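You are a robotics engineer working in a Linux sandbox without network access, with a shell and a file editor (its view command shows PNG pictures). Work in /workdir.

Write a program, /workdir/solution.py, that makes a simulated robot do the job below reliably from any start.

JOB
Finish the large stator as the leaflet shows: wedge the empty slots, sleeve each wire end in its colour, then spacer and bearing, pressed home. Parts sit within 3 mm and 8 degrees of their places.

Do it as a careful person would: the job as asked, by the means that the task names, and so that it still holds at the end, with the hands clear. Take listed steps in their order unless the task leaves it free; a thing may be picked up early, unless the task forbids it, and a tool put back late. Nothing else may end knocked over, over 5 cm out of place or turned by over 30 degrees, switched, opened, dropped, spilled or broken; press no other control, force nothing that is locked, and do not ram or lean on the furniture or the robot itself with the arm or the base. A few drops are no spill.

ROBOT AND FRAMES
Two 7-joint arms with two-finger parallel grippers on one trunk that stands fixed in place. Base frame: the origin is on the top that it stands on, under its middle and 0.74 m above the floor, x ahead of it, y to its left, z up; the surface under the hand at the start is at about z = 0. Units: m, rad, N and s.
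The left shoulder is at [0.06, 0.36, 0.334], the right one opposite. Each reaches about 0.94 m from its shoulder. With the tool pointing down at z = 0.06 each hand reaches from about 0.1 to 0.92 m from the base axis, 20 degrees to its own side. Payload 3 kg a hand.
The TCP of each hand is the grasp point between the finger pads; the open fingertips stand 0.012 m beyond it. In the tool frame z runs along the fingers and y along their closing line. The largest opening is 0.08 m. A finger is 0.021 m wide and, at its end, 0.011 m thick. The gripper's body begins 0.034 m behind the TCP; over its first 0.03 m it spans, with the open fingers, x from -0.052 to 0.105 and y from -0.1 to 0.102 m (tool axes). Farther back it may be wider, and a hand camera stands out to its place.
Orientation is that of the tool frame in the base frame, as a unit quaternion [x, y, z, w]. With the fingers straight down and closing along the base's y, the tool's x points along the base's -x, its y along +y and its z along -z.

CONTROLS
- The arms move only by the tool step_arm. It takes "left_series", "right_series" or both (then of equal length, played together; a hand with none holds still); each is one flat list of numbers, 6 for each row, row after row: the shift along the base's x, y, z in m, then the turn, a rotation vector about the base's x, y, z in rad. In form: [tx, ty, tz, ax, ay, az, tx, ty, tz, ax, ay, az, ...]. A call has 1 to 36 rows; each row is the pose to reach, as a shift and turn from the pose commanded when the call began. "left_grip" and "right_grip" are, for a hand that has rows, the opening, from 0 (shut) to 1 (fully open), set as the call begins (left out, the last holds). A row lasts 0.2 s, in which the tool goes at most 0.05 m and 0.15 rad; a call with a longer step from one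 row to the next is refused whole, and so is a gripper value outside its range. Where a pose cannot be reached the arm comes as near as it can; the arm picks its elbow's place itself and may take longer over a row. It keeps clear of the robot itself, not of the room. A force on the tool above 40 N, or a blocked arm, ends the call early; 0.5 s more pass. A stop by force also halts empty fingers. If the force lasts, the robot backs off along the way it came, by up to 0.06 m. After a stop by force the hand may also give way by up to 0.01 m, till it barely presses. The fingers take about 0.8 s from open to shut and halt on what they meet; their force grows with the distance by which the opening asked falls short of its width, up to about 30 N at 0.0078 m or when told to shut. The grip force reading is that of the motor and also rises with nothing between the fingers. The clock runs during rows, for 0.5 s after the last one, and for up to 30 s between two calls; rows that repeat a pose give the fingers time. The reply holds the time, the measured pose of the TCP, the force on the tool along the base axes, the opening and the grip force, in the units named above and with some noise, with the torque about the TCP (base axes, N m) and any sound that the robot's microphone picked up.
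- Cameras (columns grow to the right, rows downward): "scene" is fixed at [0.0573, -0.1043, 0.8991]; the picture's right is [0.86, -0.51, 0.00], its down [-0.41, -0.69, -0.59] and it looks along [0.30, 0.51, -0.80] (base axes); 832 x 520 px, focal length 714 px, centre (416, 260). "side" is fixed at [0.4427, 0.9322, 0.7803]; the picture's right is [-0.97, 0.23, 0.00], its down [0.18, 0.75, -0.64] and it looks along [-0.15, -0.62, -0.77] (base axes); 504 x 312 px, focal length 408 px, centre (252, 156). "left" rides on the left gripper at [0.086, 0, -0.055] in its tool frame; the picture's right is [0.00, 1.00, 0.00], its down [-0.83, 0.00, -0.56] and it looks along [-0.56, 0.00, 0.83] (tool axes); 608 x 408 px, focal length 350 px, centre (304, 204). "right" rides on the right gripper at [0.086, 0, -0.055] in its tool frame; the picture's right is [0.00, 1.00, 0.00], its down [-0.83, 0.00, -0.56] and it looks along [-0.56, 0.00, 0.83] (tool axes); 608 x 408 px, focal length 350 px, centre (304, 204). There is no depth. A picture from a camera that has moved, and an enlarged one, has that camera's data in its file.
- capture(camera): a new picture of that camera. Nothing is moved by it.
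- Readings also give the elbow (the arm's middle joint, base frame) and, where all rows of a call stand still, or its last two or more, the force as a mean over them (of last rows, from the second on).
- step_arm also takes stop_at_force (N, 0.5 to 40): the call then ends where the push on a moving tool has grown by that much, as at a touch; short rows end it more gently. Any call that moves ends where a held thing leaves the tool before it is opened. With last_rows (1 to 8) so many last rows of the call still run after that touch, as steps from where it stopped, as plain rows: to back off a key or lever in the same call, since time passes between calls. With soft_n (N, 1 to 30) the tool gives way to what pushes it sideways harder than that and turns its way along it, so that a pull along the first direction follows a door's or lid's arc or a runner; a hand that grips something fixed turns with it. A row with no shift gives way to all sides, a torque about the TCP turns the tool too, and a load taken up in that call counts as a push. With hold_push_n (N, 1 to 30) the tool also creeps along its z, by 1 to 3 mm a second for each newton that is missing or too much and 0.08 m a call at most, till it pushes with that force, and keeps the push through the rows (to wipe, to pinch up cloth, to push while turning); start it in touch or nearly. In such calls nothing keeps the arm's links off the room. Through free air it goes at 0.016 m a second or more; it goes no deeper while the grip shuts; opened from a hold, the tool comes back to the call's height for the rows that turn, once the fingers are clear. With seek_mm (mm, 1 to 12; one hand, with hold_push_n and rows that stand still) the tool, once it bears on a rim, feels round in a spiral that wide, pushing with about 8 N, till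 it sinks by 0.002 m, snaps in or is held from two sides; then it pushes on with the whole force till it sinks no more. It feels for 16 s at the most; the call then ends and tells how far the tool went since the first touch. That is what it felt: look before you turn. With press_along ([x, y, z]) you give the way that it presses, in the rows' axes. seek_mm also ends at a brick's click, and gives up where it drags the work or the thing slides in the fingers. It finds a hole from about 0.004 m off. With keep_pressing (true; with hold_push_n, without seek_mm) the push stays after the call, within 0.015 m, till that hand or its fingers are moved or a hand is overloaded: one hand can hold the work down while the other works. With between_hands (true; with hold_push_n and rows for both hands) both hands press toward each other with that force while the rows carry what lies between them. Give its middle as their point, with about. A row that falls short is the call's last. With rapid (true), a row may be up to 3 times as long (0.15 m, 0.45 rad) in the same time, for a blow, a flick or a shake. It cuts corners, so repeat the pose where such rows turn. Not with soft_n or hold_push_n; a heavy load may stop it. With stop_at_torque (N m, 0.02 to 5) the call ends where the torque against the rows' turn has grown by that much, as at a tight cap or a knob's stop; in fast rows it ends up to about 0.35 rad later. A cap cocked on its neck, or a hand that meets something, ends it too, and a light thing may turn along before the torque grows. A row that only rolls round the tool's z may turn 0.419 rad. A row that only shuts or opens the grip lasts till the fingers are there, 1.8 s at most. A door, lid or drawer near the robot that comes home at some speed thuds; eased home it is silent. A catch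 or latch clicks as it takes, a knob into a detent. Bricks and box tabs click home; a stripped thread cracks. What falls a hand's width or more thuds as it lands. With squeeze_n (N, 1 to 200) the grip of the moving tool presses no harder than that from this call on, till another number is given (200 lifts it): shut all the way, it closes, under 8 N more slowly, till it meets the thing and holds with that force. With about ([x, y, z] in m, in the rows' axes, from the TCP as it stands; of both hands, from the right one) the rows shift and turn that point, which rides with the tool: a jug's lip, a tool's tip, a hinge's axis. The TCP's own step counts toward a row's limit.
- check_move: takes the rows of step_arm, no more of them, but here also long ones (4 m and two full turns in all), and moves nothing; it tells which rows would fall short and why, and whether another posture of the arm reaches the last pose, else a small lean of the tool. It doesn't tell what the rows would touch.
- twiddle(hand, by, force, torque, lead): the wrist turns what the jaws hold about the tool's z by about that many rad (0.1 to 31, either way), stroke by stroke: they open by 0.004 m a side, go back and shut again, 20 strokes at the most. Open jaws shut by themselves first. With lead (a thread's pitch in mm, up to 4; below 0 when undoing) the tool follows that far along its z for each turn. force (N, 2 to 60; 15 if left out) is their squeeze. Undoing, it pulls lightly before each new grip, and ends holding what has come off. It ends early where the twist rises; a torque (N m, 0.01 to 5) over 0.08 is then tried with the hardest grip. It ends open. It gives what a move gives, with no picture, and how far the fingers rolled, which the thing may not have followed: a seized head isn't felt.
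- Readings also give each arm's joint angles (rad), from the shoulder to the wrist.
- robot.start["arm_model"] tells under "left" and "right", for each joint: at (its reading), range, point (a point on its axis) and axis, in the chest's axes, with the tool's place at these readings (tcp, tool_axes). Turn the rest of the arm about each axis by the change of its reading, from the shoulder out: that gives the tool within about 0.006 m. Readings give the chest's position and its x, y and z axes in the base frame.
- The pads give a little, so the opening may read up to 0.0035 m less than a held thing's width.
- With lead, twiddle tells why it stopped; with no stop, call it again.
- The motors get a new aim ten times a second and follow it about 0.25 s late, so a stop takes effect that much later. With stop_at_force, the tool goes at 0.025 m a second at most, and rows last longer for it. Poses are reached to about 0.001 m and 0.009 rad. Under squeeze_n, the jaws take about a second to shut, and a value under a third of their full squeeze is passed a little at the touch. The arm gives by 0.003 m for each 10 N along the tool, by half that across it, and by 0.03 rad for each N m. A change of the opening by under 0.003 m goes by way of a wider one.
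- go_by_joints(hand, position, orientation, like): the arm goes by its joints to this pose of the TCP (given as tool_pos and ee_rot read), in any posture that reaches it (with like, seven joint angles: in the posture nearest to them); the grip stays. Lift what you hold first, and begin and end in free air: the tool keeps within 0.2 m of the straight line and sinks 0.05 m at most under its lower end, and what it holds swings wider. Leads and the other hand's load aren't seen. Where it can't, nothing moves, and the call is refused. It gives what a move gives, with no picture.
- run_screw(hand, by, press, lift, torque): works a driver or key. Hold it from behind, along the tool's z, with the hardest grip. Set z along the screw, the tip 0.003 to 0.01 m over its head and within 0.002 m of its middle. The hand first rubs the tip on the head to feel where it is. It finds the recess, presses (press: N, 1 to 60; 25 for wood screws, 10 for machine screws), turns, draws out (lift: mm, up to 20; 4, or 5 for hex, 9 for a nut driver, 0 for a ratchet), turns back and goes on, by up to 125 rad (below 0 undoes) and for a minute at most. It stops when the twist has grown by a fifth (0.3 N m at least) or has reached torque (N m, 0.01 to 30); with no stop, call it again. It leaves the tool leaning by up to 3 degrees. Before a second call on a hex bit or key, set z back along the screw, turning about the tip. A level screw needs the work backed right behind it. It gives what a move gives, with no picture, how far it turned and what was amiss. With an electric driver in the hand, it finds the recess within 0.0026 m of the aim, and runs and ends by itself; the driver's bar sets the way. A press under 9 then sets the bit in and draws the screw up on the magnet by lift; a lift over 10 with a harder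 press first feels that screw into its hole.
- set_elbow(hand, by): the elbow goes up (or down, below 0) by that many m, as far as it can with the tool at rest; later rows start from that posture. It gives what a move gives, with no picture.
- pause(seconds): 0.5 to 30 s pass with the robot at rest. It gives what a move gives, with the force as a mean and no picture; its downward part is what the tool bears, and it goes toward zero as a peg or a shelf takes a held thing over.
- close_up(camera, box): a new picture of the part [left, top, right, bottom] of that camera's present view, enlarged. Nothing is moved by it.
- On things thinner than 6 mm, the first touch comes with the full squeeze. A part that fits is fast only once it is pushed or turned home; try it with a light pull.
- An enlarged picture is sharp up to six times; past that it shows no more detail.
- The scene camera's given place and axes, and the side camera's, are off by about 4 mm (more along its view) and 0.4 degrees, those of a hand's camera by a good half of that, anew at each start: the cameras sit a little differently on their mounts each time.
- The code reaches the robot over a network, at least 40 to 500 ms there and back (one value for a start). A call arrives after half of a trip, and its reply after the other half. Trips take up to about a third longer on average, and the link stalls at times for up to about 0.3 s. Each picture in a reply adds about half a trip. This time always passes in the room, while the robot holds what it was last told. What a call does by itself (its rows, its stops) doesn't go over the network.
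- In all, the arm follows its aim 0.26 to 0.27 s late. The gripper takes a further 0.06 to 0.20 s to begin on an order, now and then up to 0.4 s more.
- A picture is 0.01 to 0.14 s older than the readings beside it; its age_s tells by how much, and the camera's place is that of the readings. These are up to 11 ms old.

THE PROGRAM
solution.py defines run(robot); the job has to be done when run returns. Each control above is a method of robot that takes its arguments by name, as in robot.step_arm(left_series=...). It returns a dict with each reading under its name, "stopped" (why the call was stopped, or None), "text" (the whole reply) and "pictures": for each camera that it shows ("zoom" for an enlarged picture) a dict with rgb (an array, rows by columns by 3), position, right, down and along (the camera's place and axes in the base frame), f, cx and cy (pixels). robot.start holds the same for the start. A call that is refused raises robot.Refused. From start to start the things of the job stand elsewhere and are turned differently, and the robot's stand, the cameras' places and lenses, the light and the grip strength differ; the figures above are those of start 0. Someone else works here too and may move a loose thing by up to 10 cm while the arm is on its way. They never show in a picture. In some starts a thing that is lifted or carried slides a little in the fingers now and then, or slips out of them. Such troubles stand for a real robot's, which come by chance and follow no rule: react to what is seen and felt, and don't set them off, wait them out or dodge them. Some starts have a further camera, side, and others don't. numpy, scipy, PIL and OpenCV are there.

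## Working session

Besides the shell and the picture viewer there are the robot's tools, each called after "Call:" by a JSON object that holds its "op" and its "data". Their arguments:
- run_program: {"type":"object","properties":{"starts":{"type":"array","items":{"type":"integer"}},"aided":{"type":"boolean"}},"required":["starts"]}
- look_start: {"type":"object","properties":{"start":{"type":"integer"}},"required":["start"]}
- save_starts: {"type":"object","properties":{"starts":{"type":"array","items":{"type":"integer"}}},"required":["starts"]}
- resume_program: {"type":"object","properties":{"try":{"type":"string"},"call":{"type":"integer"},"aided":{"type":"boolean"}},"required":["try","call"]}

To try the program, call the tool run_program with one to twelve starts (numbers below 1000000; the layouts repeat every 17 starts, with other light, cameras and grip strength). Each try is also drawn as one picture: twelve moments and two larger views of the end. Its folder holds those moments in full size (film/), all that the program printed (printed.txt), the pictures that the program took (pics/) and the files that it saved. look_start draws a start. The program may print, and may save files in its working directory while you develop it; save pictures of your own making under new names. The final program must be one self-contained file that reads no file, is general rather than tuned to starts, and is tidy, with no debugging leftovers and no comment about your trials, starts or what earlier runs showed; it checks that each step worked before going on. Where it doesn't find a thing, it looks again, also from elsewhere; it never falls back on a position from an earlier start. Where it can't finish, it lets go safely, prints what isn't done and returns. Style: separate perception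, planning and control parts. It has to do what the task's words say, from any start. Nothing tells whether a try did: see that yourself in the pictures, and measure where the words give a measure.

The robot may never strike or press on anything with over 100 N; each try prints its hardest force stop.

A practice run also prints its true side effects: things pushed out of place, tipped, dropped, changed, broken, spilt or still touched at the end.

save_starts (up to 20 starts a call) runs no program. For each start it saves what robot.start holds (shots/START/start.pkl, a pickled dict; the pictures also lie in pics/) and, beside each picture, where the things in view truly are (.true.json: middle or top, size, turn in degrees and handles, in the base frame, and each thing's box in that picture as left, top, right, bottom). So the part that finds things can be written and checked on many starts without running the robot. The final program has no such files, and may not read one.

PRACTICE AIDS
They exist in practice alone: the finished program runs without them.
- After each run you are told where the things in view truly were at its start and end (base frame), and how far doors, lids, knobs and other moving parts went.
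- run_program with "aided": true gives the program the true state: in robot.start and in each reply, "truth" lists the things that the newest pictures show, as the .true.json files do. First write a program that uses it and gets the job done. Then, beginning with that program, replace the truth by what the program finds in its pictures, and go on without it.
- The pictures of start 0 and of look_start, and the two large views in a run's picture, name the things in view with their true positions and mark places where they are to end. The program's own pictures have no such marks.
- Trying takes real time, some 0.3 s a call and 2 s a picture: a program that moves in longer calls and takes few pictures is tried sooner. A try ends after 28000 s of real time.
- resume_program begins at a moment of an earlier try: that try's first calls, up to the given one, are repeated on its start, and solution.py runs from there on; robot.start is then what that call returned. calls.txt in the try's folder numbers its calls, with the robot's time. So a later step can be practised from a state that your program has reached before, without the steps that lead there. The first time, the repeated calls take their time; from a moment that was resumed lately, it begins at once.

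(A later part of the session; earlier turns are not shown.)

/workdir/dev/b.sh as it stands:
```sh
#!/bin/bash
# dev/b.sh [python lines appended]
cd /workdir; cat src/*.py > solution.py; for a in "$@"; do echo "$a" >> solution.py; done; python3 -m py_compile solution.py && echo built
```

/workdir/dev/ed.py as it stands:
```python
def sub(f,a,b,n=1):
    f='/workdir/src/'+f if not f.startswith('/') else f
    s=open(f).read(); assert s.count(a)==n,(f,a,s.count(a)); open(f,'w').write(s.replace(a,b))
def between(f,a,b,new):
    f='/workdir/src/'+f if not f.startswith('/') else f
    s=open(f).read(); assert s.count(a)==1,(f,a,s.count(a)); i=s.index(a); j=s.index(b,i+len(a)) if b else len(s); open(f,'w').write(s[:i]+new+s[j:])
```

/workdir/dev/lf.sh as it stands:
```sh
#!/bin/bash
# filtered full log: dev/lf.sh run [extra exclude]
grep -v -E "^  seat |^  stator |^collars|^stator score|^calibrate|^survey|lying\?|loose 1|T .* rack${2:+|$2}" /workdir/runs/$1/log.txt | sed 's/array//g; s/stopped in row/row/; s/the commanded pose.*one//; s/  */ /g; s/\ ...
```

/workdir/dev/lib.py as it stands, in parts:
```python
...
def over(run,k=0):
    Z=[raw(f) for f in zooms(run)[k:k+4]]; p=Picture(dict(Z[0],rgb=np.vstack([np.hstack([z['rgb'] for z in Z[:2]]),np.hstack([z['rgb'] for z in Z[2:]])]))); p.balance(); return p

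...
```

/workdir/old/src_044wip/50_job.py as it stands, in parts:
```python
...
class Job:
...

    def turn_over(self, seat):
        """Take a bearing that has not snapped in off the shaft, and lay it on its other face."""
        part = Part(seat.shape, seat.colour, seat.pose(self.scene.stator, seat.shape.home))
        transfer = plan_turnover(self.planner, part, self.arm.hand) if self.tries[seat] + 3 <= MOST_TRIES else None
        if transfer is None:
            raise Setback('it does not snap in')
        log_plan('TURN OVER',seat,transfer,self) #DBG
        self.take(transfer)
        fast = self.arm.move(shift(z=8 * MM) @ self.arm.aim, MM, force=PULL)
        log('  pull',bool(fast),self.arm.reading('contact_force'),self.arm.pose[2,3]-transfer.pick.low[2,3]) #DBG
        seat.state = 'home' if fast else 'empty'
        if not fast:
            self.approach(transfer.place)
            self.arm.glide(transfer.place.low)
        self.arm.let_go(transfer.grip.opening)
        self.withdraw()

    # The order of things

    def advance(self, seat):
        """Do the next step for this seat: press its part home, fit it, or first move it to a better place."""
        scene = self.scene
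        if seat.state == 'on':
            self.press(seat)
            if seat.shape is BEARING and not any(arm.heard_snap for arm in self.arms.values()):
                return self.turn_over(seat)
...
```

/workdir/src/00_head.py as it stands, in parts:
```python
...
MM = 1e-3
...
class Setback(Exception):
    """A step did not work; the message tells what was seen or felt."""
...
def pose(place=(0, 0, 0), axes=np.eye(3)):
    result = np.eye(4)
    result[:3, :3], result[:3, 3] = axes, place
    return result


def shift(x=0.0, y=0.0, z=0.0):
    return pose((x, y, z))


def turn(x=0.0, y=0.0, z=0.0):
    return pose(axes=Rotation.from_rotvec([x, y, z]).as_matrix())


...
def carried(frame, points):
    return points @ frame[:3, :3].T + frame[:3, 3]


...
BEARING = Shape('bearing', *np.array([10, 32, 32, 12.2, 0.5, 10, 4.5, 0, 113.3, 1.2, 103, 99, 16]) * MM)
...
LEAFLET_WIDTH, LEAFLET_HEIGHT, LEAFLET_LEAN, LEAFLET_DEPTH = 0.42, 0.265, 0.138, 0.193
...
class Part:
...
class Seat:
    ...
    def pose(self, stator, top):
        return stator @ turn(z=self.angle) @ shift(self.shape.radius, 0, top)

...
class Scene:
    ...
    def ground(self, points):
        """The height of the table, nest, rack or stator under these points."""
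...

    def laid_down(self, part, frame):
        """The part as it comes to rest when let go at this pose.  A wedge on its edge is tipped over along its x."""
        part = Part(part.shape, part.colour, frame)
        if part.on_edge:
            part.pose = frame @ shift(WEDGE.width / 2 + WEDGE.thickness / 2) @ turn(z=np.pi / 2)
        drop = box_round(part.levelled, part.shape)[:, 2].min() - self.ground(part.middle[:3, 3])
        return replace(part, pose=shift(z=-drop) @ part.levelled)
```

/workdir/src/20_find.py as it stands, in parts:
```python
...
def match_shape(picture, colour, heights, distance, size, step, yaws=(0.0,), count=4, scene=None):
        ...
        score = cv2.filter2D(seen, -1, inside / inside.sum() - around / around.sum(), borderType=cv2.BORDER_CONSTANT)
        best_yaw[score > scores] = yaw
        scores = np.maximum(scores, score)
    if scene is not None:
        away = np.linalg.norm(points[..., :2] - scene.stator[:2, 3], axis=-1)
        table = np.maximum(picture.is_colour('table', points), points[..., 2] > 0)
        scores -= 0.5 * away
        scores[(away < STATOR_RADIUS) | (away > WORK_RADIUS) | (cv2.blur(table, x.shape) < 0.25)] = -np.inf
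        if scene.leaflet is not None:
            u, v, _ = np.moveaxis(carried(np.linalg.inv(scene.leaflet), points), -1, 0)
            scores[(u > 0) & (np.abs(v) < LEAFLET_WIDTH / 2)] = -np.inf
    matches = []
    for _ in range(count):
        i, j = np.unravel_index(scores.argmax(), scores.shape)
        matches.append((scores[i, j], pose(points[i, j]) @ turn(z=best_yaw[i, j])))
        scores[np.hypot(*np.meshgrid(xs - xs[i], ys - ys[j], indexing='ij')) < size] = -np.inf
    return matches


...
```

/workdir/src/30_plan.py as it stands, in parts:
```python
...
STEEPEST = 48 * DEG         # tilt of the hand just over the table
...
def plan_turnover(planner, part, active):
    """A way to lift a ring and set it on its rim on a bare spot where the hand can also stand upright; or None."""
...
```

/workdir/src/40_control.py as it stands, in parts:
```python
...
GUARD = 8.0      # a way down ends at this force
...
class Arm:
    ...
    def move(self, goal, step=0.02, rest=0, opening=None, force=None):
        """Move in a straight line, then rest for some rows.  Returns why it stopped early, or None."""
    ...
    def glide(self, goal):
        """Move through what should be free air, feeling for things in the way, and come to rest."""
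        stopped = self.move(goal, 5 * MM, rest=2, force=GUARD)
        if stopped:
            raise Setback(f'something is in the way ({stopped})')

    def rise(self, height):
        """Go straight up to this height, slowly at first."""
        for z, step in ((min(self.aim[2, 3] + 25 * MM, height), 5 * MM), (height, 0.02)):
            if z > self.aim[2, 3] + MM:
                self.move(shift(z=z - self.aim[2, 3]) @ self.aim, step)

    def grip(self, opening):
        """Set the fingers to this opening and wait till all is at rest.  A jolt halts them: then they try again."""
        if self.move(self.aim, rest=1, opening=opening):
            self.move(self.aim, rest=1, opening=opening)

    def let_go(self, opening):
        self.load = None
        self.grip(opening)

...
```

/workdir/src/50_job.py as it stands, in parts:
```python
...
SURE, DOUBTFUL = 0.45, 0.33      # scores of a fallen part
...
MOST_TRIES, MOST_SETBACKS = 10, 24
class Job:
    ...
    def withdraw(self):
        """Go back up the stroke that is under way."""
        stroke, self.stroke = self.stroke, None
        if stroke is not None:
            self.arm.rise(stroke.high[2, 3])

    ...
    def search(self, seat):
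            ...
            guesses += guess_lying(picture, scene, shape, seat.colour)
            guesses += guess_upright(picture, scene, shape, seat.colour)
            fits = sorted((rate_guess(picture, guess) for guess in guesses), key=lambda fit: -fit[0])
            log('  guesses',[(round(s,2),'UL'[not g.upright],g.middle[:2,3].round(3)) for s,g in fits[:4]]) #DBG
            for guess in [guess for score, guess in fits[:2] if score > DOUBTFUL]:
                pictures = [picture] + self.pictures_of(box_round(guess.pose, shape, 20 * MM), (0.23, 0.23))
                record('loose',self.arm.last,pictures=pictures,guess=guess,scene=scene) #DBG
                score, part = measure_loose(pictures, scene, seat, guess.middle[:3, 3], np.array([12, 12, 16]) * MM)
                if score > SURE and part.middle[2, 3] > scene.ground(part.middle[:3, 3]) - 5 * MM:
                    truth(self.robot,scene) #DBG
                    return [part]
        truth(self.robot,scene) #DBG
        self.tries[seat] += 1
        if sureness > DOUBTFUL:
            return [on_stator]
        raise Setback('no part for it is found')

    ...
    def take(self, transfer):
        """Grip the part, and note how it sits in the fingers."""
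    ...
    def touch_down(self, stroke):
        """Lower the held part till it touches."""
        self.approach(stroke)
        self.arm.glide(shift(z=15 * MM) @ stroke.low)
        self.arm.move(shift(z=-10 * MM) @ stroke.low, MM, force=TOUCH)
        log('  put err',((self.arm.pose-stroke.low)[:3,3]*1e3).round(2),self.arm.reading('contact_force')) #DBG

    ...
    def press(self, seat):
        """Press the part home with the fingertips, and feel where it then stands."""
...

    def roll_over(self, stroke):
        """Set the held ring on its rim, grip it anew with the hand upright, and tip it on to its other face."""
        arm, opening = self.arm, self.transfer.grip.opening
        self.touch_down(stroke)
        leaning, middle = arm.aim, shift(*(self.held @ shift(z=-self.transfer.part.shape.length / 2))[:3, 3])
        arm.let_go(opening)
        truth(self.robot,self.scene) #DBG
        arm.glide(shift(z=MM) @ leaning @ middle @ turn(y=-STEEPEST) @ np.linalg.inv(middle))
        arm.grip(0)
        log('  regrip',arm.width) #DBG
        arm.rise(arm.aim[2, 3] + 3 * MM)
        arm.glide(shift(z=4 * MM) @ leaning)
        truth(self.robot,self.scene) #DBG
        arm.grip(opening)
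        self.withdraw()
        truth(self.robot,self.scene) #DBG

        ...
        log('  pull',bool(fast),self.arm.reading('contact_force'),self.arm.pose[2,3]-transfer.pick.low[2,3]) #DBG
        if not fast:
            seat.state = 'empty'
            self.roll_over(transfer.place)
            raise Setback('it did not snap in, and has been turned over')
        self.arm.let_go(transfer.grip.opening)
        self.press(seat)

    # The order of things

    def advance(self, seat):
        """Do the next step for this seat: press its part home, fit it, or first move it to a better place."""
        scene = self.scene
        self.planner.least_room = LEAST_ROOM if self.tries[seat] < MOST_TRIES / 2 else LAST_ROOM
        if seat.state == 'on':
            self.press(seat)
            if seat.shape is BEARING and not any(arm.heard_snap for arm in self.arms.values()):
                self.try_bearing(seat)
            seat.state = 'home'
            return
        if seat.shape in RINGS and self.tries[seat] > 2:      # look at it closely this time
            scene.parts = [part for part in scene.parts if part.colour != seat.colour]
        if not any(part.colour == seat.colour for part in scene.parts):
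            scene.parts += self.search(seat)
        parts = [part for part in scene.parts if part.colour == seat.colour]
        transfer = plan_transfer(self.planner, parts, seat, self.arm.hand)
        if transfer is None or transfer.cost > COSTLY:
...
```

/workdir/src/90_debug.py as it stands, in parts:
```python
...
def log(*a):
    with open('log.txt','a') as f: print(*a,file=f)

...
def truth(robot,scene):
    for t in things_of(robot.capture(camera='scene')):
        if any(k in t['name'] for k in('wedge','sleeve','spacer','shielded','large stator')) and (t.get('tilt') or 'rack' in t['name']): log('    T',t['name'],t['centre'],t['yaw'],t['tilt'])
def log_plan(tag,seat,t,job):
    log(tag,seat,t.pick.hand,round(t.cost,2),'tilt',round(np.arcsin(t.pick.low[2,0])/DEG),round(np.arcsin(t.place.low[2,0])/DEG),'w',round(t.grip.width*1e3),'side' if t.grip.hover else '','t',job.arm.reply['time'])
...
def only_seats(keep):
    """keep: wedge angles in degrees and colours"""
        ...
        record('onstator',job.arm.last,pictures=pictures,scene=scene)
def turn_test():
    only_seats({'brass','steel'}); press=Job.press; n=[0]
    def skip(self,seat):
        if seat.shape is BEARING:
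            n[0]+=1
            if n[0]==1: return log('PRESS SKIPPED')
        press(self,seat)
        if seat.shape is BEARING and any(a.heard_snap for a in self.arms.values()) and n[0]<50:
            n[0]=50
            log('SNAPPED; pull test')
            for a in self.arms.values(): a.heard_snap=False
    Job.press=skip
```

```bash
cd /workdir; for s in 0 3 7 1; do echo == $s; W=150 dev/lf.sh 045_start$s "pose-aim|pick err|width|refused|held0" | sed -n '/PRESS SKIPPED/,$p' | head -70; done
```

```text
== 0
PRESS SKIPPED
TURN OVER steel bearing left 2.19 tilt -37 48 w 32 t 179.6
 part steel 0.46 0.83 [-1.86 0.64 0.01] [-0. -0. 0.]
 part steel 0.61 0.83 [2.52 0.07 1.68] [-0. -0. 0.]
 pull True [0.4 -0.4 -0.1] -4.71708090679368e-05
press steel bearing -7.63 False False tilt -18
SETBACK steel bearing pressed, the fingertips stand -7.6 mm above its home t 221.8 tcp [0.355 0.37 0.106] w 0.0308
 HEARD heard: thud t 232.2
 loose 4 steel 0.04 settled 0.02 [0.329 0.317 0.083] axis [0.56 0.83 -0.08] y [-0.83 0.56 -0.]
 guesses [(0.98, 'U', ([0.31, 0.252])), (0.5, 'L', ([0.416, 0.396])), (0.48, 'L', ([0.31, 0.415])), (0.45, 'L', ([0.335, 0.432]))]
 loose 3 steel 0.71 settled 0.65 [0.31 0.251 0.001] axis [-0.18 -0.02 0.98] y [0. -1. -0.02]
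 T shielded bearing [0.312, 0.253, 0.005] 28.0 180
 steel bearing right 3.45 tilt 6 6 w 32 t 297.7
 part steel 0.86 1.0 [2.56 1.63 -0.] [0. 0. 0.]
 part steel 0.81 1.0 [0.02 -0.07 -0.11] [-0. 0. 0.]
 held bearing False (0.59, ([-0.17, 0.25, -0.25]), ([-0.1, 2.1, 0.])) (0.7, ([0., 0.3, 0.08]), ([-0., -0.1, -0.]))
 TRUE-est [0.3 -0.7 -0.] tilt 180 est tilt 2.0
 entry [0. 0.] [0.18 0.6 -3.89] False [0.3 0. 0.5]
 down [0.28 0.31 -20.29] False [-0.2 -0.4 0.]
press steel bearing -0.05 True False tilt 6
TURN OVER steel bearing right 2.45 tilt -37 48 w 32 t 404.9
 part steel 0.53 0.83 [-0.93 -0.7 -0.01] [-0. 0. 0.]
 part steel 0.58 0.83 [0.02 0.02 -0.01] [-0. 0. -0.]
 pull True [3.1 -1.2 0.1] 0.00037662406258365255
press steel bearing 6.71 False False tilt -6
SETBACK steel bearing pressed, the fingertips stand 6.7 mm above its home t 448.2 tcp [0.359 0.38 0.118] w 0.0306
 loose 4 steel 0.05 settled 0.01 [0.304 0.332 0.064] axis [0.84 0.53 -0.08] y [-0.53 0.84 0.]
 guesses [(0.49, 'L', ([0.416, 0.395])), (0.45, 'L', ([0.296, 0.365])), (0.38, 'L', ([0.391, 0.423])), (0.38, 'L', ([0.379, 0.432]))]
 loose 3 steel 0.08 settled 0.0 [0.416 0.389 0.019] axis [1. -0.02 -0.1] y [0.02 1. -0.]
 loose 3 steel 0.13 settled 0.02 [0.308 0.368 0.031] axis [0.93 0.2 0.32] y [-0.22 0.98 0.02]
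 other posture [1.004 -0.182 -1.511 2.576 -2.018 0.314 0.412] [1.091 -0.001 -1.6 2.533 -2.106 0.167 0.611]
 guesses [(0.61, 'L', ([0.616, 0.585])), (0.19, 'L', ([0.296, 0.373])), (0.17, 'L', ([0.321, 0.299])), (0.16, 'L', ([0.519, 0.262]))]
 loose 3 steel 0.25 settled 0.0 [0.626 0.58 -0.001] axis [0.02 -0.93 0.38] y [1. 0.03 0.02]
 guesses [(0.43, 'L', ([0.352, -0.008])), (0.34, 'L', ([0.541, 0.403])), (0.27, 'L', ([0.373, 0.012])), (0.24, 'L', ([0.293, 0.395]))]
 loose 3 steel 0.07 settled 0.03 [0.352 -0.013 0.004] axis [-0.88 0.48 0.] y [-0.48 -0.88 0.]
 other posture [0.298 -0.024 -0.461 2.546 -0.021 0.614 -0.843] [-0.159 -0.022 -0. 2.545 0. 0.619 -0.857]
 loose 3 steel 0.48 settled 0.02 [0.554 0.396 0.023] axis [0.92 0.01 0.39] y [-0.01 1. -0.]
 T shielded bearing [0.381, -0.366, 0.461] 33.0 146
SETBACK steel bearing neither hand can bring the part there t 650.5 tcp [0.508 0.375 0.18] w 0.08
 loose 4 steel 0.04 settled 0.0 [0.352 0.313 0.069] axis [-0.26 -0.93 0.26] y [0.96 -0.27 -0.02]
 guesses [(0.41, 'L', ([0.31, 0.415])), (0.4, 'L', ([0.3, 0.405])), (0.38, 'L', ([0.378, 0.433])), (0.38, 'L', ([0.409, 0.401]))]
 loose 3 steel 0.1 settled 0.02 [0.317 0.403 0.041] axis [0.85 -0.47 0.25] y [0.48 0.88 -0.01]
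 loose 3 steel 0.09 settled 0.02 [0.311 0.395 0.033] axis [0.82 -0.4 0.41] y [0.45 0.89 -0.03]
 guesses [(0.59, 'L', ([0.618, 0.587])), (0.27, 'L', ([0.295, 0.371])), (0.24, 'L', ([0.516, 0.233])), (0.2, 'L', ([0.419, 0.347]))]
 loose 3 steel 0.25 settled 0.18 [0.601 0.582 0.029] axis [0.23 -0.97 -0.09] y [0.97 0.23 -0.]
 guesses [(0.53, 'L', ([0.354, -0.006])), (0.51, 'L', ([0.56, 0.161])), (0.36, 'L', ([0.619, 0.167])), (0.23, 'L', ([0.292, 0.396]))]
 loose 3 steel 0.07 settled 0.07 [0.359 -0.001 0.006] axis [-0.73 0.69 -0.03] y [-0.69 -0.73 0.]
 loose 3 steel 0.3 settled 0.0 [0.573 0.159 -0.001] axis [-0.26 0.96 0.14] y [-0.97 -0.25 -0.04]
 guesses [(0.47, 'L', ([0.321, 0.421])), (0.36, 'L', ([0.424, 0.403])), (0.31, 'L', ([0.349, 0.435])), (0.29, 'L', ([0.36, 0.441]))]
 loose 3 steel 0.15 settled 0.05 [0.315 0.417 0.04] axis [0.59 -0.8 0.15] y [0.81 0.59 -0.03]
 loose 3 steel 0.06 settled 0.02 [0.411 0.411 0.024] axis [-0.64 -0.45 0.62] y [0.53 -0.84 -0.07]
 T shielded bearing [0.381, -0.366, 0.461] 33.0 146
SETBACK steel bearing no part for it is found t 911.0 tcp [0.431 0.36 0.18] w 0.08
 loose 4 steel 0.04 settled 0.0 [0.377 0.414 0.064] axis [0.16 0.97 0.17] y [-0.99 0.17 -0.01]
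 guesses [(0.45, 'L', ([0.309, 0.415])), (0.41, 'L', ([0.37, 0.435])), (0.4, 'L', ([0.295, 0.366])), (0.38, 'L', ([0.336, 0.433]))]
 loose 3 steel 0.11 settled 0.02 [0.315 0.404 0.038] axis [0.65 -0.73 0.2] y [0.75 0.66 0.01]
 loose 3 steel 0.08 settled 0.01 [0.364 0.424 0.04] axis [-0.27 -0.83 0.49] y [0.96 -0.29 0.04]
 guesses [(0.57, 'L', ([0.614, 0.586])), (0.19, 'L', ([0.296, 0.374])), (0.18, 'L', ([0.415, 0.337])), (0.14, 'L', ([0.305, 0.313]))]
 loose 3 steel 0.32 settled 0.14 [0.599 0.58 -0.002] axis [0.02 -0.97 0.25] y [1. 0.01 -0.02]
 guesses [(0.36, 'L', ([0.615, 0.165])), (0.23, 'L', ([0.292, 0.396])), (0.19, 'L', ([0.537, 0.198])), (0.18, 'L', ([0.352, -0.008]))]
 loose 3 steel 0.41 settled 0.25 [0.611 0.16 0.] axis [-0. 1. -0.01] y [-1. -0. -0.]
 guesses [(0.49, 'L', ([0.321, 0.42])), (0.32, 'L', ([0.345, 0.435])), (0.28, 'L', ([0.429, 0.378])), (0.28, 'L', ([0.424, 0.401]))]
 loose 3 steel 0.14 settled 0.04 [0.314 0.414 0.043] axis [0.7 -0.69 0.22] y [0.7 0.71 -0.01]
 T shielded bearing [0.381, -0.366, 0.461] 33.0 146
SETBACK steel bearing no part for it is found t 1102.1 tcp [0.355 0.449 0.18] w 0.08
END ['steel bearing'] t 1161.1
== 3
PRESS SKIPPED
TURN OVER steel bearing left 2.31 tilt -37 48 w 32 t 205.3
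 part steel 0.57 0.83 [-1.47 0. 0.01] [-0. -0. -0.]
 part steel 0.57 0.83 [2.29 0.18 1.46] [-0. -0. 0.]
 pull False [0.7 0.7 -0.7] 0.005917658098489598
 put err [0.22 0.04 -2.84] [0.4 0.1 0.7]
 T shielded bearing [0.261, 0.317, 0.016] -90.0 90
 regrip 0.0308
 STOP row 11 (left hand): the held thing left the tool; [0.273 0.32 0.021] [0.274 0.32 0.021]
SETBACK steel bearing something is in the way (row 11 (left hand): the held thing left the tool; ) t 267.7 tcp [0.273 0.32 0.021] w 0.0001
 loose 4 steel 0.01 settled 0.01 [0.292 0.079 0.082] axis [-0.87 -0.42 0.24] y [0.43 -0.9 -0.01]
 guesses [(0.95, 'U', ([0.22, 0.32])), (0.38, 'L', ([0.246, 0.13])), (0.27, 'L', ([0.225, 0.318])), (0.25, 'L', ([0.218, 0.32]))]
 loose 3 steel 0.83 settled 0.87 [0.22 0.32 0.004] axis [-0.05 0.04 1.] y [-0.87 -0.5 -0.02]
 T shielded bearing [0.22, 0.32, 0.005] -55.0 180
 steel bearing left 5.08 tilt 40 40 w 32 t 359.1
 part steel 0.68 1.0 [0.31 0.62 -0.] [0. -0. -0.]
 part steel 0.69 1.0 [0.32 -0.17 -1.44] [-0. -0. -0.]
 held bearing False (0.61, ([0.1, 0.12, 0.11]), ([0., -1.8, 0.])) (0.65, ([-3.89, -0.13, 4.63]), ([0., -0.8, 0.]))
 TRUE-est [-0.9 -0.1 2.] tilt 180 est tilt 1.5
 entry [0. 0.] [-0.16 -0.01 -3.2] True [1.4 -0.8 -0.4]
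press steel bearing 0.15 True False tilt 0
TURN OVER steel bearing left 2.31 tilt -37 48 w 32 t 448.1
 part steel 0.58 0.83 [-0.4 0.5 0.01] [0. -0. -0.]
 part steel 0.64 0.83 [0.14 -0.01 0.09] [0. -0. 0.]
 pull False [-0.7 -0.5 -0.4] 0.00584981397204519
 HEARD heard: thud t 483.9
SETBACK steel bearing the part slipped out of the fingers t 483.9 tcp [0.323 0.37 0.18] w 0.0001
 STOP stopped (left hand): the held thing left the tool; [0.323 0.37 0.18] [0.425 0.25 0.457]
 other posture [0.023 -0.031 -0.045 2.569 -0.021 1.443 -0.01] [0.249 -0.169 -0.031 1.91 0.128 1.984 0.237]
 loose 4 steel 0.06 settled 0.02 [0.327 0.072 0.076] axis [0.27 -0.85 0.46] y [0.95 0.32 0.03]
 guesses [(0.97, 'U', ([0.283, 0.373])), (0.38, 'L', ([0.246, 0.13])), (0.27, 'L', ([0.32, 0.043])), (0.19, 'L', ([0.267, 0.365]))]
 loose 3 steel 0.86 settled 0.86 [0.283 0.372 0.005] axis [-0. 0.02 1.] y [-0.01 1. -0.02]
 T shielded bearing [0.283, 0.372, 0.005] 126.0 180
 steel bearing left 3.04 tilt 30 30 w 32 t 594.4
 part steel 0.76 1.0 [-0.43 0.03 -0.] [0. -0. -0.]
 part steel 0.73 1.0 [-0.1 0.08 0.73] [-0. 0. -0.]
 held bearing False (0.62, ([-0., 0.01, -0.09]), ([0., 0.6, -0.])) (0.66, ([-0.06, 0.07, -0.04]), ([-0., 0.8, -0.]))
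 TRUE-est [0.5 -0.1 -0.3] tilt 180 est tilt 0.5
 entry [0. 0.] [-0.43 0.13 -3.82] False [-1. 0. -0.1]
 down [-0.13 0.13 -20.22] False [0.2 0.2 -0.5]
press steel bearing -0.15 True False tilt 0
TURN OVER steel bearing left 2.33 tilt -37 48 w 32 t 690.7
 part steel 0.53 0.83 [0.36 -0.45 -0.01] [-0. -0. 0.]
 part steel 0.63 0.83 [0.02 0.02 0.02] [-0. -0. 0.]
 pull True [1.2 0.6 0.] 0.0001506305722221296
press steel bearing -3.23 False False tilt 0
SETBACK steel bearing pressed, the fingertips stand -3.2 mm above its home t 743.0 tcp [0.312 0.119 0.108] w 0.0307
 HEARD heard: thud t 754.6
 loose 4 steel 0.04 settled 0.02 [0.271 0.16 0.069] axis [-0.7 0.71 -0.02] y [-0.71 -0.7 -0.]
 guesses [(0.39, 'L', ([0.245, 0.131])), (0.3, 'U', ([0.493, 0.279])), (0.29, 'U', ([0.48, 0.253])), (0.16, 'U', ([0.392, 0.266]))]
 loose 3 steel 0.11 settled 0.02 [0.256 0.133 0.03] axis [0.91 -0.22 0.34] y [0.24 0.97 -0.01]
 guesses [(0.57, 'L', ([0.369, 0.447])), (0.3, 'L', ([0.15, 0.455])), (0.28, 'L', ([0.498, 0.291])), (0.23, 'U', ([0.494, 0.28]))]
 loose 3 steel 0.37 settled 0.08 [0.369 0.455 -0.009] axis [0.01 -1. 0.04] y [1. 0.01 -0.05]
 guesses [(0.38, 'L', ([0.324, 0.185])), (0.37, 'L', ([0.244, 0.152])), (0.32, 'L', ([0.288, 0.184])), (0.32, 'U', ([0.48, 0.255]))]
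 loose 3 steel 0.12 settled 0.06 [0.335 0.178 0.041] axis [-0.38 -0.89 0.24] y [0.92 -0.39 0.02]
 loose 3 steel 0.06 settled 0.02 [0.253 0.155 0.034] axis [-0.87 0.49 0.07] y [-0.49 -0.87 -0.]
 guesses [(0.74, 'U', ([0.478, 0.253])), (0.56, 'L', ([0.375, 0.119])), (0.37, 'L', ([0.376, 0.106])), (0.29, 'U', ([0.492, 0.278]))]
 loose 3 steel 0.49 settled 0.21 [0.479 0.252 0.011] axis [-0.77 0.23 0.6] y [-0.33 -0.94 -0.07]
 T shielded bearing [0.477, 0.252, 0.015] -30.0 126
SETBACK steel bearing neither hand can bring the part there t 976.6 tcp [0.473 0.251 0.18] w 0.08
 loose 4 steel 0.08 settled 0.03 [0.267 0.157 0.063] axis [-0.72 0.69 -0.06] y [-0.69 -0.72 0.]
 guesses [(0.39, 'L', ([0.245, 0.131])), (0.17, 'U', ([0.37, 0.265])), (0.13, 'L', ([0.348, 0.07])), (0.12, 'L', ([0.269, 0.052]))]
 loose 3 steel 0.11 settled 0.03 [0.254 0.126 0.029] axis [0.89 0.07 0.46] y [-0.06 1. -0.03]
 guesses [(0.5, 'L', ([0.152, 0.448])), (0.41, 'U', ([0.477, 0.247])), (0.28, 'L', ([0.496, 0.288])), (0.27, 'L', ([0.476, 0.255]))]
 short [0.172 0.483 0.165] [0.159 0.491 0.166] [-0.206 -0.347 -0.476 2.915 2.843 -0.56 0.646] left hand would fall short: row 1, 2, 3, 4 (row 1: the a
 other posture [-0.206 -0.347 -0.476 2.915 2.843 -0.56 0.646] [-0.316 -0.354 -0.461 2.922 2.847 -0.56 0.897]
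 loose 2 steel 0.34 settled 0.09 [0.141 0.446 -0.004] axis [0.01 1. -0.06] y [-1. 0.01 -0.]
 loose 3 steel 0.41 settled 0.16 [0.478 0.252 0.016] axis [-0.81 0.02 0.59] y [-0.08 -0.99 -0.08]
 guesses [(0.49, 'L', ([0.325, 0.182])), (0.39, 'L', ([0.246, 0.152])), (0.32, 'U', ([0.482, 0.254])), (0.31, 'L', ([0.302, 0.187]))]
 loose 3 steel 0.15 settled 0.03 [0.324 0.173 0.042] axis [0.28 0.94 -0.19] y [-0.96 0.28 -0.01]
== 7
PRESS SKIPPED
TURN OVER steel bearing right 2.31 tilt -37 48 w 32 t 284.2
 part steel 0.44 1.0 [-2.71 -0.6 0.] [-0. -0. 0.]
 part steel 0.54 0.96 [3.09 0.42 1.89] [0. -0. 0.]
 pull False [0.3 0.1 -1.2] 0.00617484822514211
 put err [0.61 0.59 -4.04] [0.5 -0.1 -0.7]
 T shielded bearing [0.262, -0.078, 0.016] -60.0 90
 regrip 0.0307
 T shielded bearing [0.26, -0.08, 0.018] -38.0 138
 T shielded bearing [0.267, -0.077, 0.005] -31.0 180
SETBACK steel bearing it did not snap in, and has been turned over t 346.9 tcp [0.271 -0.074 0.182] w 0.0417
 loose 4 steel 0.03 settled 0.01 [0.364 0.187 0.068] axis [0.96 0.21 0.19] y [-0.21 0.98 0.]
 guesses [(0.78, 'U', ([0.267, -0.078])), (0.61, 'L', ([0.267, -0.078])), (0.38, 'L', ([0.248, 0.185])), (0.34, 'L', ([0.253, 0.197]))]
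 other posture [0.953 -0.056 0.187 2.585 0.021 0.611 0.075] [1.137 -0.055 -0. 2.585 -0. 0.611 0.09]
 loose 3 steel 0.79 settled 0.78 [0.267 -0.077 0.005] axis [-0.01 -0.01 1.] y [-0. 1. 0.01]
 T shielded bearing [0.267, -0.077, 0.005] -31.0 180
 steel bearing left 1.28 tilt 6 6 w 32 t 445.9
 part steel 0.78 1.0 [-0.41 0.33 -0.01] [0. -0. 0.]
 part steel 0.73 1.0 [-0.02 -0.08 -0.03] [-0. 0. 0.]
 held bearing False (0.72, ([0.04, 0.21, -0.19]), ([-0.1, -0.3, 0.])) (0.72, ([0.04, 0.21, -0.19]), ([-0.1, -0.3, 0.]))
 TRUE-est [-0.4 0.2 0.4] tilt 180 est tilt 0.1
 entry [0. 0.] [-0.21 0.48 -4.35] False [0.1 -0.4 -1.3]
 down [-0.41 0.48 -20.15] False [0.1 0.2 -0.2]
press steel bearing -0.53 True False tilt 12
TURN OVER steel bearing left 2.27 tilt -37 48 w 32 t 525.2
 part steel 0.57 0.88 [0.69 -0.41 -0.01] [-0. -0. -0.]
 part steel 0.63 0.88 [-0.31 0.03 -0.2] [-0. -0. -0.]
 pull False [0.5 -0.2 -0.5] 0.00588471328296146
 put err [0.11 -0.08 -2.14] [-0.3 0.8 0.9]
 T shielded bearing [0.262, 0.019, 0.016] -150.0 90
 regrip 0.0306
 T shielded bearing [0.261, 0.02, 0.019] -136.0 42
SETBACK steel bearing it did not snap in, and has been turned over t 586.9 tcp [0.266 0.009 0.179] w 0.0413
 loose 4 steel 0.03 settled 0.01 [0.347 0.138 0.101] axis [0.79 0.03 0.61] y [-0.03 1. -0.02]
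 guesses [(0.82, 'U', ([0.263, 0.012])), (0.37, 'L', ([0.246, 0.183])), (0.37, 'L', ([0.253, 0.198])), (0.25, 'L', ([0.25, 0.023]))]
 loose 3 steel 0.79 settled 0.79 [0.265 0.013 0.005] axis [0. -0. 1.] y [-0.87 -0.5 0.]
 steel bearing left 1.19 tilt 6 6 w 32 t 675.1
 part steel 0.84 1.0 [-0.1 -0.01 -0.] [0. -0. -0.]
 part steel 0.76 1.0 [-0.03 0.03 -0.01] [0. -0. -0.]
 held bearing False (0.7, ([0.02, 0.23, -0.36]), ([0., 0.2, 0.])) (0.7, ([0.02, 0.23, -0.38]), ([0.1, 0.2, 0.]))
 TRUE-est [-0. -0.3 -0.3] tilt 0 est tilt 0.3
 entry [0. 0.] [-0.26 0.31 -3.69] False [-0.3 -0.2 -0.6]
 down [0.35 -0.09 -19.79] False [0.1 0.6 0.]
 HEARD heard: snap row 16 (left hand): the force on the t 751.5
press steel bearing -0.07 True True tilt 12
SNAPPED; pull test
TURN OVER steel bearing left 2.3 tilt -37 48 w 32 t 755.1
 part steel 0.6 0.92 [-0.53 -0.81 0.] [-0. -0. 0.]
 part steel 0.58 0.92 [1.08 0.12 0.67] [-0. -0. -0.]
 pull True [0.8 3.5 0.2] 0.00044958986228244013
 STOP row 5 (left hand): the held thing left the tool; [0.31 0.169 0.121] [0.31 0.17 0.133]
press steel bearing 0.07 True False tilt -12
END [] t 842.0
== 1
PRESS SKIPPED
TURN OVER steel bearing left 2.16 tilt -37 48 w 32 t 186.4
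 part steel 0.47 0.83 [-2.54 -0.24 0.01] [-0. -0. 0.]
 part steel 0.5 0.83 [3.31 0.37 1.96] [-0. -0. 0.]
 pull False [0.4 0.2 -0.2] 0.005674628435151707
 put err [0.56 0.33 -4.04] [-0.3 0.4 -0.4]
 T shielded bearing [0.262, 0.623, 0.016] -60.0 90
 regrip 0.0301
 T shielded bearing [0.261, 0.621, 0.017] -45.0 138
 T shielded bearing [0.266, 0.624, 0.005] -41.0 180
SETBACK steel bearing it did not snap in, and has been turned over t 245.4 tcp [0.271 0.627 0.179] w 0.0421
 loose 4 steel 0.02 settled 0.0 [0.315 0.5 0.077] axis [-0.75 0.62 0.23] y [-0.64 -0.77 0.]
 guesses [(0.84, 'U', ([0.266, 0.625])), (0.42, 'L', ([0.296, 0.49])), (0.42, 'L', ([0.272, 0.617])), (0.38, 'L', ([0.41, 0.516]))]
 loose 3 steel 0.81 settled 0.82 [0.266 0.625 0.006] axis [-0.01 0.01 1.] y [0.86 -0.5 0.02]
 T shielded bearing [0.266, 0.624, 0.005] -41.0 180
 steel bearing left 1.22 tilt 6 6 w 32 t 319.5
 part steel -0.0 0.0 [-4.9 0.7 0.] [0. 0. 0.]
SETBACK steel bearing the part is not where it was seen t 340.0 tcp [0.266 0.624 0.066] w 0.042
 loose 4 steel 0.02 settled 0.0 [0.382 0.495 0.112] axis [-0.27 0.61 0.75] y [-0.94 -0.34 -0.07]
 guesses [(0.81, 'U', ([0.357, 0.625])), (0.42, 'L', ([0.296, 0.49])), (0.4, 'L', ([0.361, 0.617])), (0.37, 'L', ([0.41, 0.515]))]
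 loose 3 steel 0.81 settled 0.82 [0.357 0.625 0.005] axis [0.01 0.05 1.] y [0.87 -0.5 0.02]
 T shielded bearing [0.357, 0.624, 0.005] -35.0 180
 steel bearing left 1.28 tilt 0 0 w 32 t 427.1
 part steel 0.74 1.0 [0.12 -0.3 0.] [-0. -0. -0.]
 part steel 0.73 1.0 [0.05 0.09 0.05] [-0. -0. -0.]
 held bearing False (0.57, ([-0.01, -0.01, -0.01]), ([-0.1, 0.2, -0.])) (0.57, ([-0.01, -0.01, -0.01]), ([-0.1, 0.2, -0.]))
 TRUE-est [0.3 0.4 -0.4] tilt 180 est tilt 0.2
 entry [0. 0.] [-0.18 0.22 -2.09] True [0.2 -1.2 -0.3]
press steel bearing 0.04 True False tilt -12
TURN OVER steel bearing left 2.21 tilt -37 48 w 32 t 494.6
 part steel 0.53 0.83 [-0.05 0.02 -0.] [-0. -0. 0.]
 part steel 0.61 0.83 [0.45 -0.03 0.33] [0. -0. 0.]
 pull False [-0.1 1. 0.6] 0.006261013505151028
 put err [0.46 -0.1 -2.94] [1. -1.4 1.4]
 T shielded bearing [0.261, 0.669, 0.016] 60.0 90
 regrip 0.0305
 T shielded bearing [0.26, 0.671, 0.019] 33.0 42
SETBACK steel bearing it did not snap in, and has been turned over t 551.1 tcp [0.271 0.662 0.182] w 0.0426
 loose 4 steel 0.01 settled 0.0 [0.411 0.44 0.075] axis [-0.83 0.55 0.08] y [-0.55 -0.83 0.]
 guesses [(0.82, 'U', ([0.266, 0.669])), (0.53, 'L', ([0.268, 0.66])), (0.43, 'L', ([0.295, 0.491])), (0.39, 'L', ([0.416, 0.505]))]
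 loose 3 steel 0.8 settled 0.8 [0.266 0.667 0.005] axis [-0.04 0.04 1.] y [0. 1. -0.04]
 steel bearing left 1.28 tilt 0 0 w 32 t 637.8
 part steel 0.64 1.0 [0.21 0.59 0.] [-0. 0. 0.]
 part steel 0.69 1.0 [-0.16 -0.59 0.19] [-0. -0. 0.]
 held bearing False (0.59, ([-0.02, -0.14, -0.04]), ([-0.1, 0.3, 0.])) (0.6, ([-0.03, -0.13, -0.04]), ([-0.1, 0.3, 0.]))
 TRUE-est [-0.1 0.1 -0.2] tilt 0 est tilt 0.3
 entry [0. 0.] [0.15 -0.03 -4.05] False [0.1 -0.3 -0.3]
 down [0.15 -0.33 -20.65] False [0.8 0. -0.9]
 HEARD heard: snap row 15 (left hand): the force on the t 709.9
press steel bearing 0.08 True True tilt 12
SNAPPED; pull test
TURN OVER steel bearing left 2.24 tilt -37 48 w 32 t 713.2
 part steel 0.52 0.83 [0.07 -0.11 0.] [-0. -0. 0.]
 part steel 0.54 0.83 [0.7 0. 0.47] [-0. -0. 0.]
 pull True [0.7 -0.9 -0.5] -0.00029726874988018903
 HEARD heard: pop t 740.7
press steel bearing 11.37 True False tilt -12
SETBACK steel bearing pressed, the fingertips stand 11.4 mm above its home t 753.1 tcp [0.353 0.468 0.124] w 0.0306
 HEARD heard: thud t 763.9
 HEARD heard: thud t 777.8
 loose 4 steel 0.02 settled -0.0 [0.399 0.492 0.063] axis [0.89 0.46 -0.03] y [-0.46 0.89 0.]
 guesses [(0.41, 'L', ([0.296, 0.489])), (0.41, 'L', ([0.416, 0.504])), (0.33, 'L', ([0.303, 0.515])), (0.31, 'L', ([0.408, 0.517]))]
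 loose 3 steel 0.14 settled 0.03 [0.308 0.48 0.029] axis [-0.98 0.09 0.2] y [-0.1 -1. -0.01]
 loose 3 steel 0.15 settled 0.04 [0.422 0.517 0.005] axis [-0.96 -0.01 0.27] y [0.02 -1. 0.03]
 guesses [(0.59, 'L', ([0.418, 0.486])), (0.33, 'L', ([0.306, 0.507])), (0.31, 'L', ([0.297, 0.491])), (0.27, 'L', ([0.372, 0.409]))]
 loose 3 steel 0.12 settled 0.01 [0.417 0.485 0.015] axis [0.96 0.24 -0.14] y [-0.24 0.97 0.]
 guesses [(0.46, 'L', ([0.534, 0.206])), (0.42, 'L', ([0.522, 0.201])), (0.4, 'L', ([0.401, 0.118])), (0.35, 'L', ([0.383, 0.112]))]
 loose 3 steel 0.5 settled 0.38 [0.539 0.204 0.029] axis [-0.19 0.98 0.09] y [-0.98 -0.19 -0.02]
 T shielded bearing [-0.851, -0.135, -0.735] 107.0 180
SETBACK steel bearing neither hand can bring the part there t 932.0 tcp [0.529 0.207 0.18] w 0.0797
```

```bash
cd /workdir; cat > /tmp/e10.py <<'EOF'
exec(open('/workdir/dev/ed.py').read())
between('50_job.py','    def roll_over(self, stroke):','    # The order of things','''    def turn_over(self, seat):
        """Take a ring off the shaft and set it on its rim; grip it anew with the hand upright, and tip it over."""
        part = Part(seat.shape, seat.colour, seat.pose(self.scene.stator, seat.shape.home))
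        transfer = plan_turnover(self.planner, part, self.arm.hand)
        if transfer is None:
            raise Setback('it does not snap in, and neither hand can turn it over')
        log_plan('TURN OVER',seat,transfer,self) #DBG
        self.take(transfer)
        seat.state = 'empty'
        self.touch_down(transfer.place)
        arm, opening = self.arm, transfer.grip.opening
        leaning, middle = arm.aim, shift(*carried(self.held, np.array([0, 0, -part.shape.length / 2])))
        arm.let_go(opening)
        truth(self.robot,self.scene) #DBG
        arm.glide(shift(z=MM) @ leaning @ middle @ turn(y=-STEEPEST) @ np.linalg.inv(middle))
        arm.grip(0)
        log('  regrip',arm.width) #DBG
        arm.rise(arm.aim[2, 3] + 3 * MM)
        arm.move(shift(z=4 * MM) @ leaning, rest=2, force=GUARD)
        truth(self.robot,self.scene) #DBG
        arm.grip(opening)
        self.withdraw()
        truth(self.robot,self.scene) #DBG

''')
between('50_job.py',"            if seat.shape is BEARING and not any(arm.heard_snap","            seat.state = 'home'",'''            if seat.shape is BEARING and not any(arm.heard_snap for arm in self.arms.values()):      # it is upside down
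                if self.tries[seat] + 2 <= MOST_TRIES:
                    self.turn_over(seat)
                raise Setback('it has not snapped in')
''')
sub('00_head.py','''    def laid_down(self, part, frame):''','''    def behind_leaflet(self, points):
        """Whether these points lie behind the leaflet's foot, where its pictures show parts too."""
        if self.leaflet is None:
            return np.zeros(points.shape[:-1], bool)
        u, v, _ = np.moveaxis(carried(np.linalg.inv(self.leaflet), points), -1, 0)
        return (u > 0) & (np.abs(v) < LEAFLET_WIDTH / 2)

    def laid_down(self, part, frame):''')
between('20_find.py',"        if scene.leaflet is not None:\n            u, v, _","    matches = []",'''        scores[scene.behind_leaflet(points)] = -np.inf
''')
sub('50_job.py','''                if score > SURE and part.middle[2, 3] > scene.ground(part.middle[:3, 3]) - 5 * MM:''','''                middle = part.middle[:3, 3]
                if score > SURE and middle[2] > scene.ground(middle) - 5 * MM and not scene.behind_leaflet(middle):''')
between('90_debug.py','def turn_test():',None,'''def turn_test():
    only_seats({'brass','steel'}); press=Job.press; n=[0]
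    def skip(self,seat):
        if seat.shape is BEARING:
            n[0]+=1
            if n[0]==1: return log('PRESS SKIPPED')
        press(self,seat)
    Job.press=skip
''')
EOF
python3 /tmp/e10.py; sed -n '/    def advance/,/    def back_off/p' src/50_job.py; dev/b.sh "turn_test()"
```

```text
    def advance(self, seat):
        """Do the next step for this seat: press its part home, fit it, or first move it to a better place."""
        scene = self.scene
        self.planner.least_room = LEAST_ROOM if self.tries[seat] < MOST_TRIES / 2 else LAST_ROOM
        if seat.state == 'on':
            self.press(seat)
            if seat.shape is BEARING and not any(arm.heard_snap for arm in self.arms.values()):      # it is upside down
                if self.tries[seat] + 2 <= MOST_TRIES:
                    self.turn_over(seat)
                raise Setback('it has not snapped in')
            seat.state = 'home'
            return
        if seat.shape in RINGS and self.tries[seat] > 2:      # look at it closely this time
            scene.parts = [part for part in scene.parts if part.colour != seat.colour]
        if not any(part.colour == seat.colour for part in scene.parts):
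            scene.parts += self.search(seat)
        parts = [part for part in scene.parts if part.colour == seat.colour]
        transfer = plan_transfer(self.planner, parts, seat, self.arm.hand)
        if transfer is None or transfer.cost > COSTLY:
            relocation = plan_relocation(self.planner, parts[0], seat, self.arm.hand)
            if relocation is not None:
                log_plan('RELOCATE',seat,relocation,self) #DBG
                self.take(relocation)
                return self.put_down(relocation.place)
        if transfer is None:
            self.tries[seat] += 1
            raise Setback('neither hand can bring the part there')
        log_plan('',seat,transfer,self) #DBG
        self.take(transfer)
        self.insert(seat)
        self.arm.grip(self.arm.width + APPROACH)
        seat.state = 'on' if seat.shape in RINGS else seat_state([self.sight_stator()], scene.stator, seat)
        if seat.state == 'empty':
            raise Setback('the part is not seen in its seat')

    def back_off(self):
built
```

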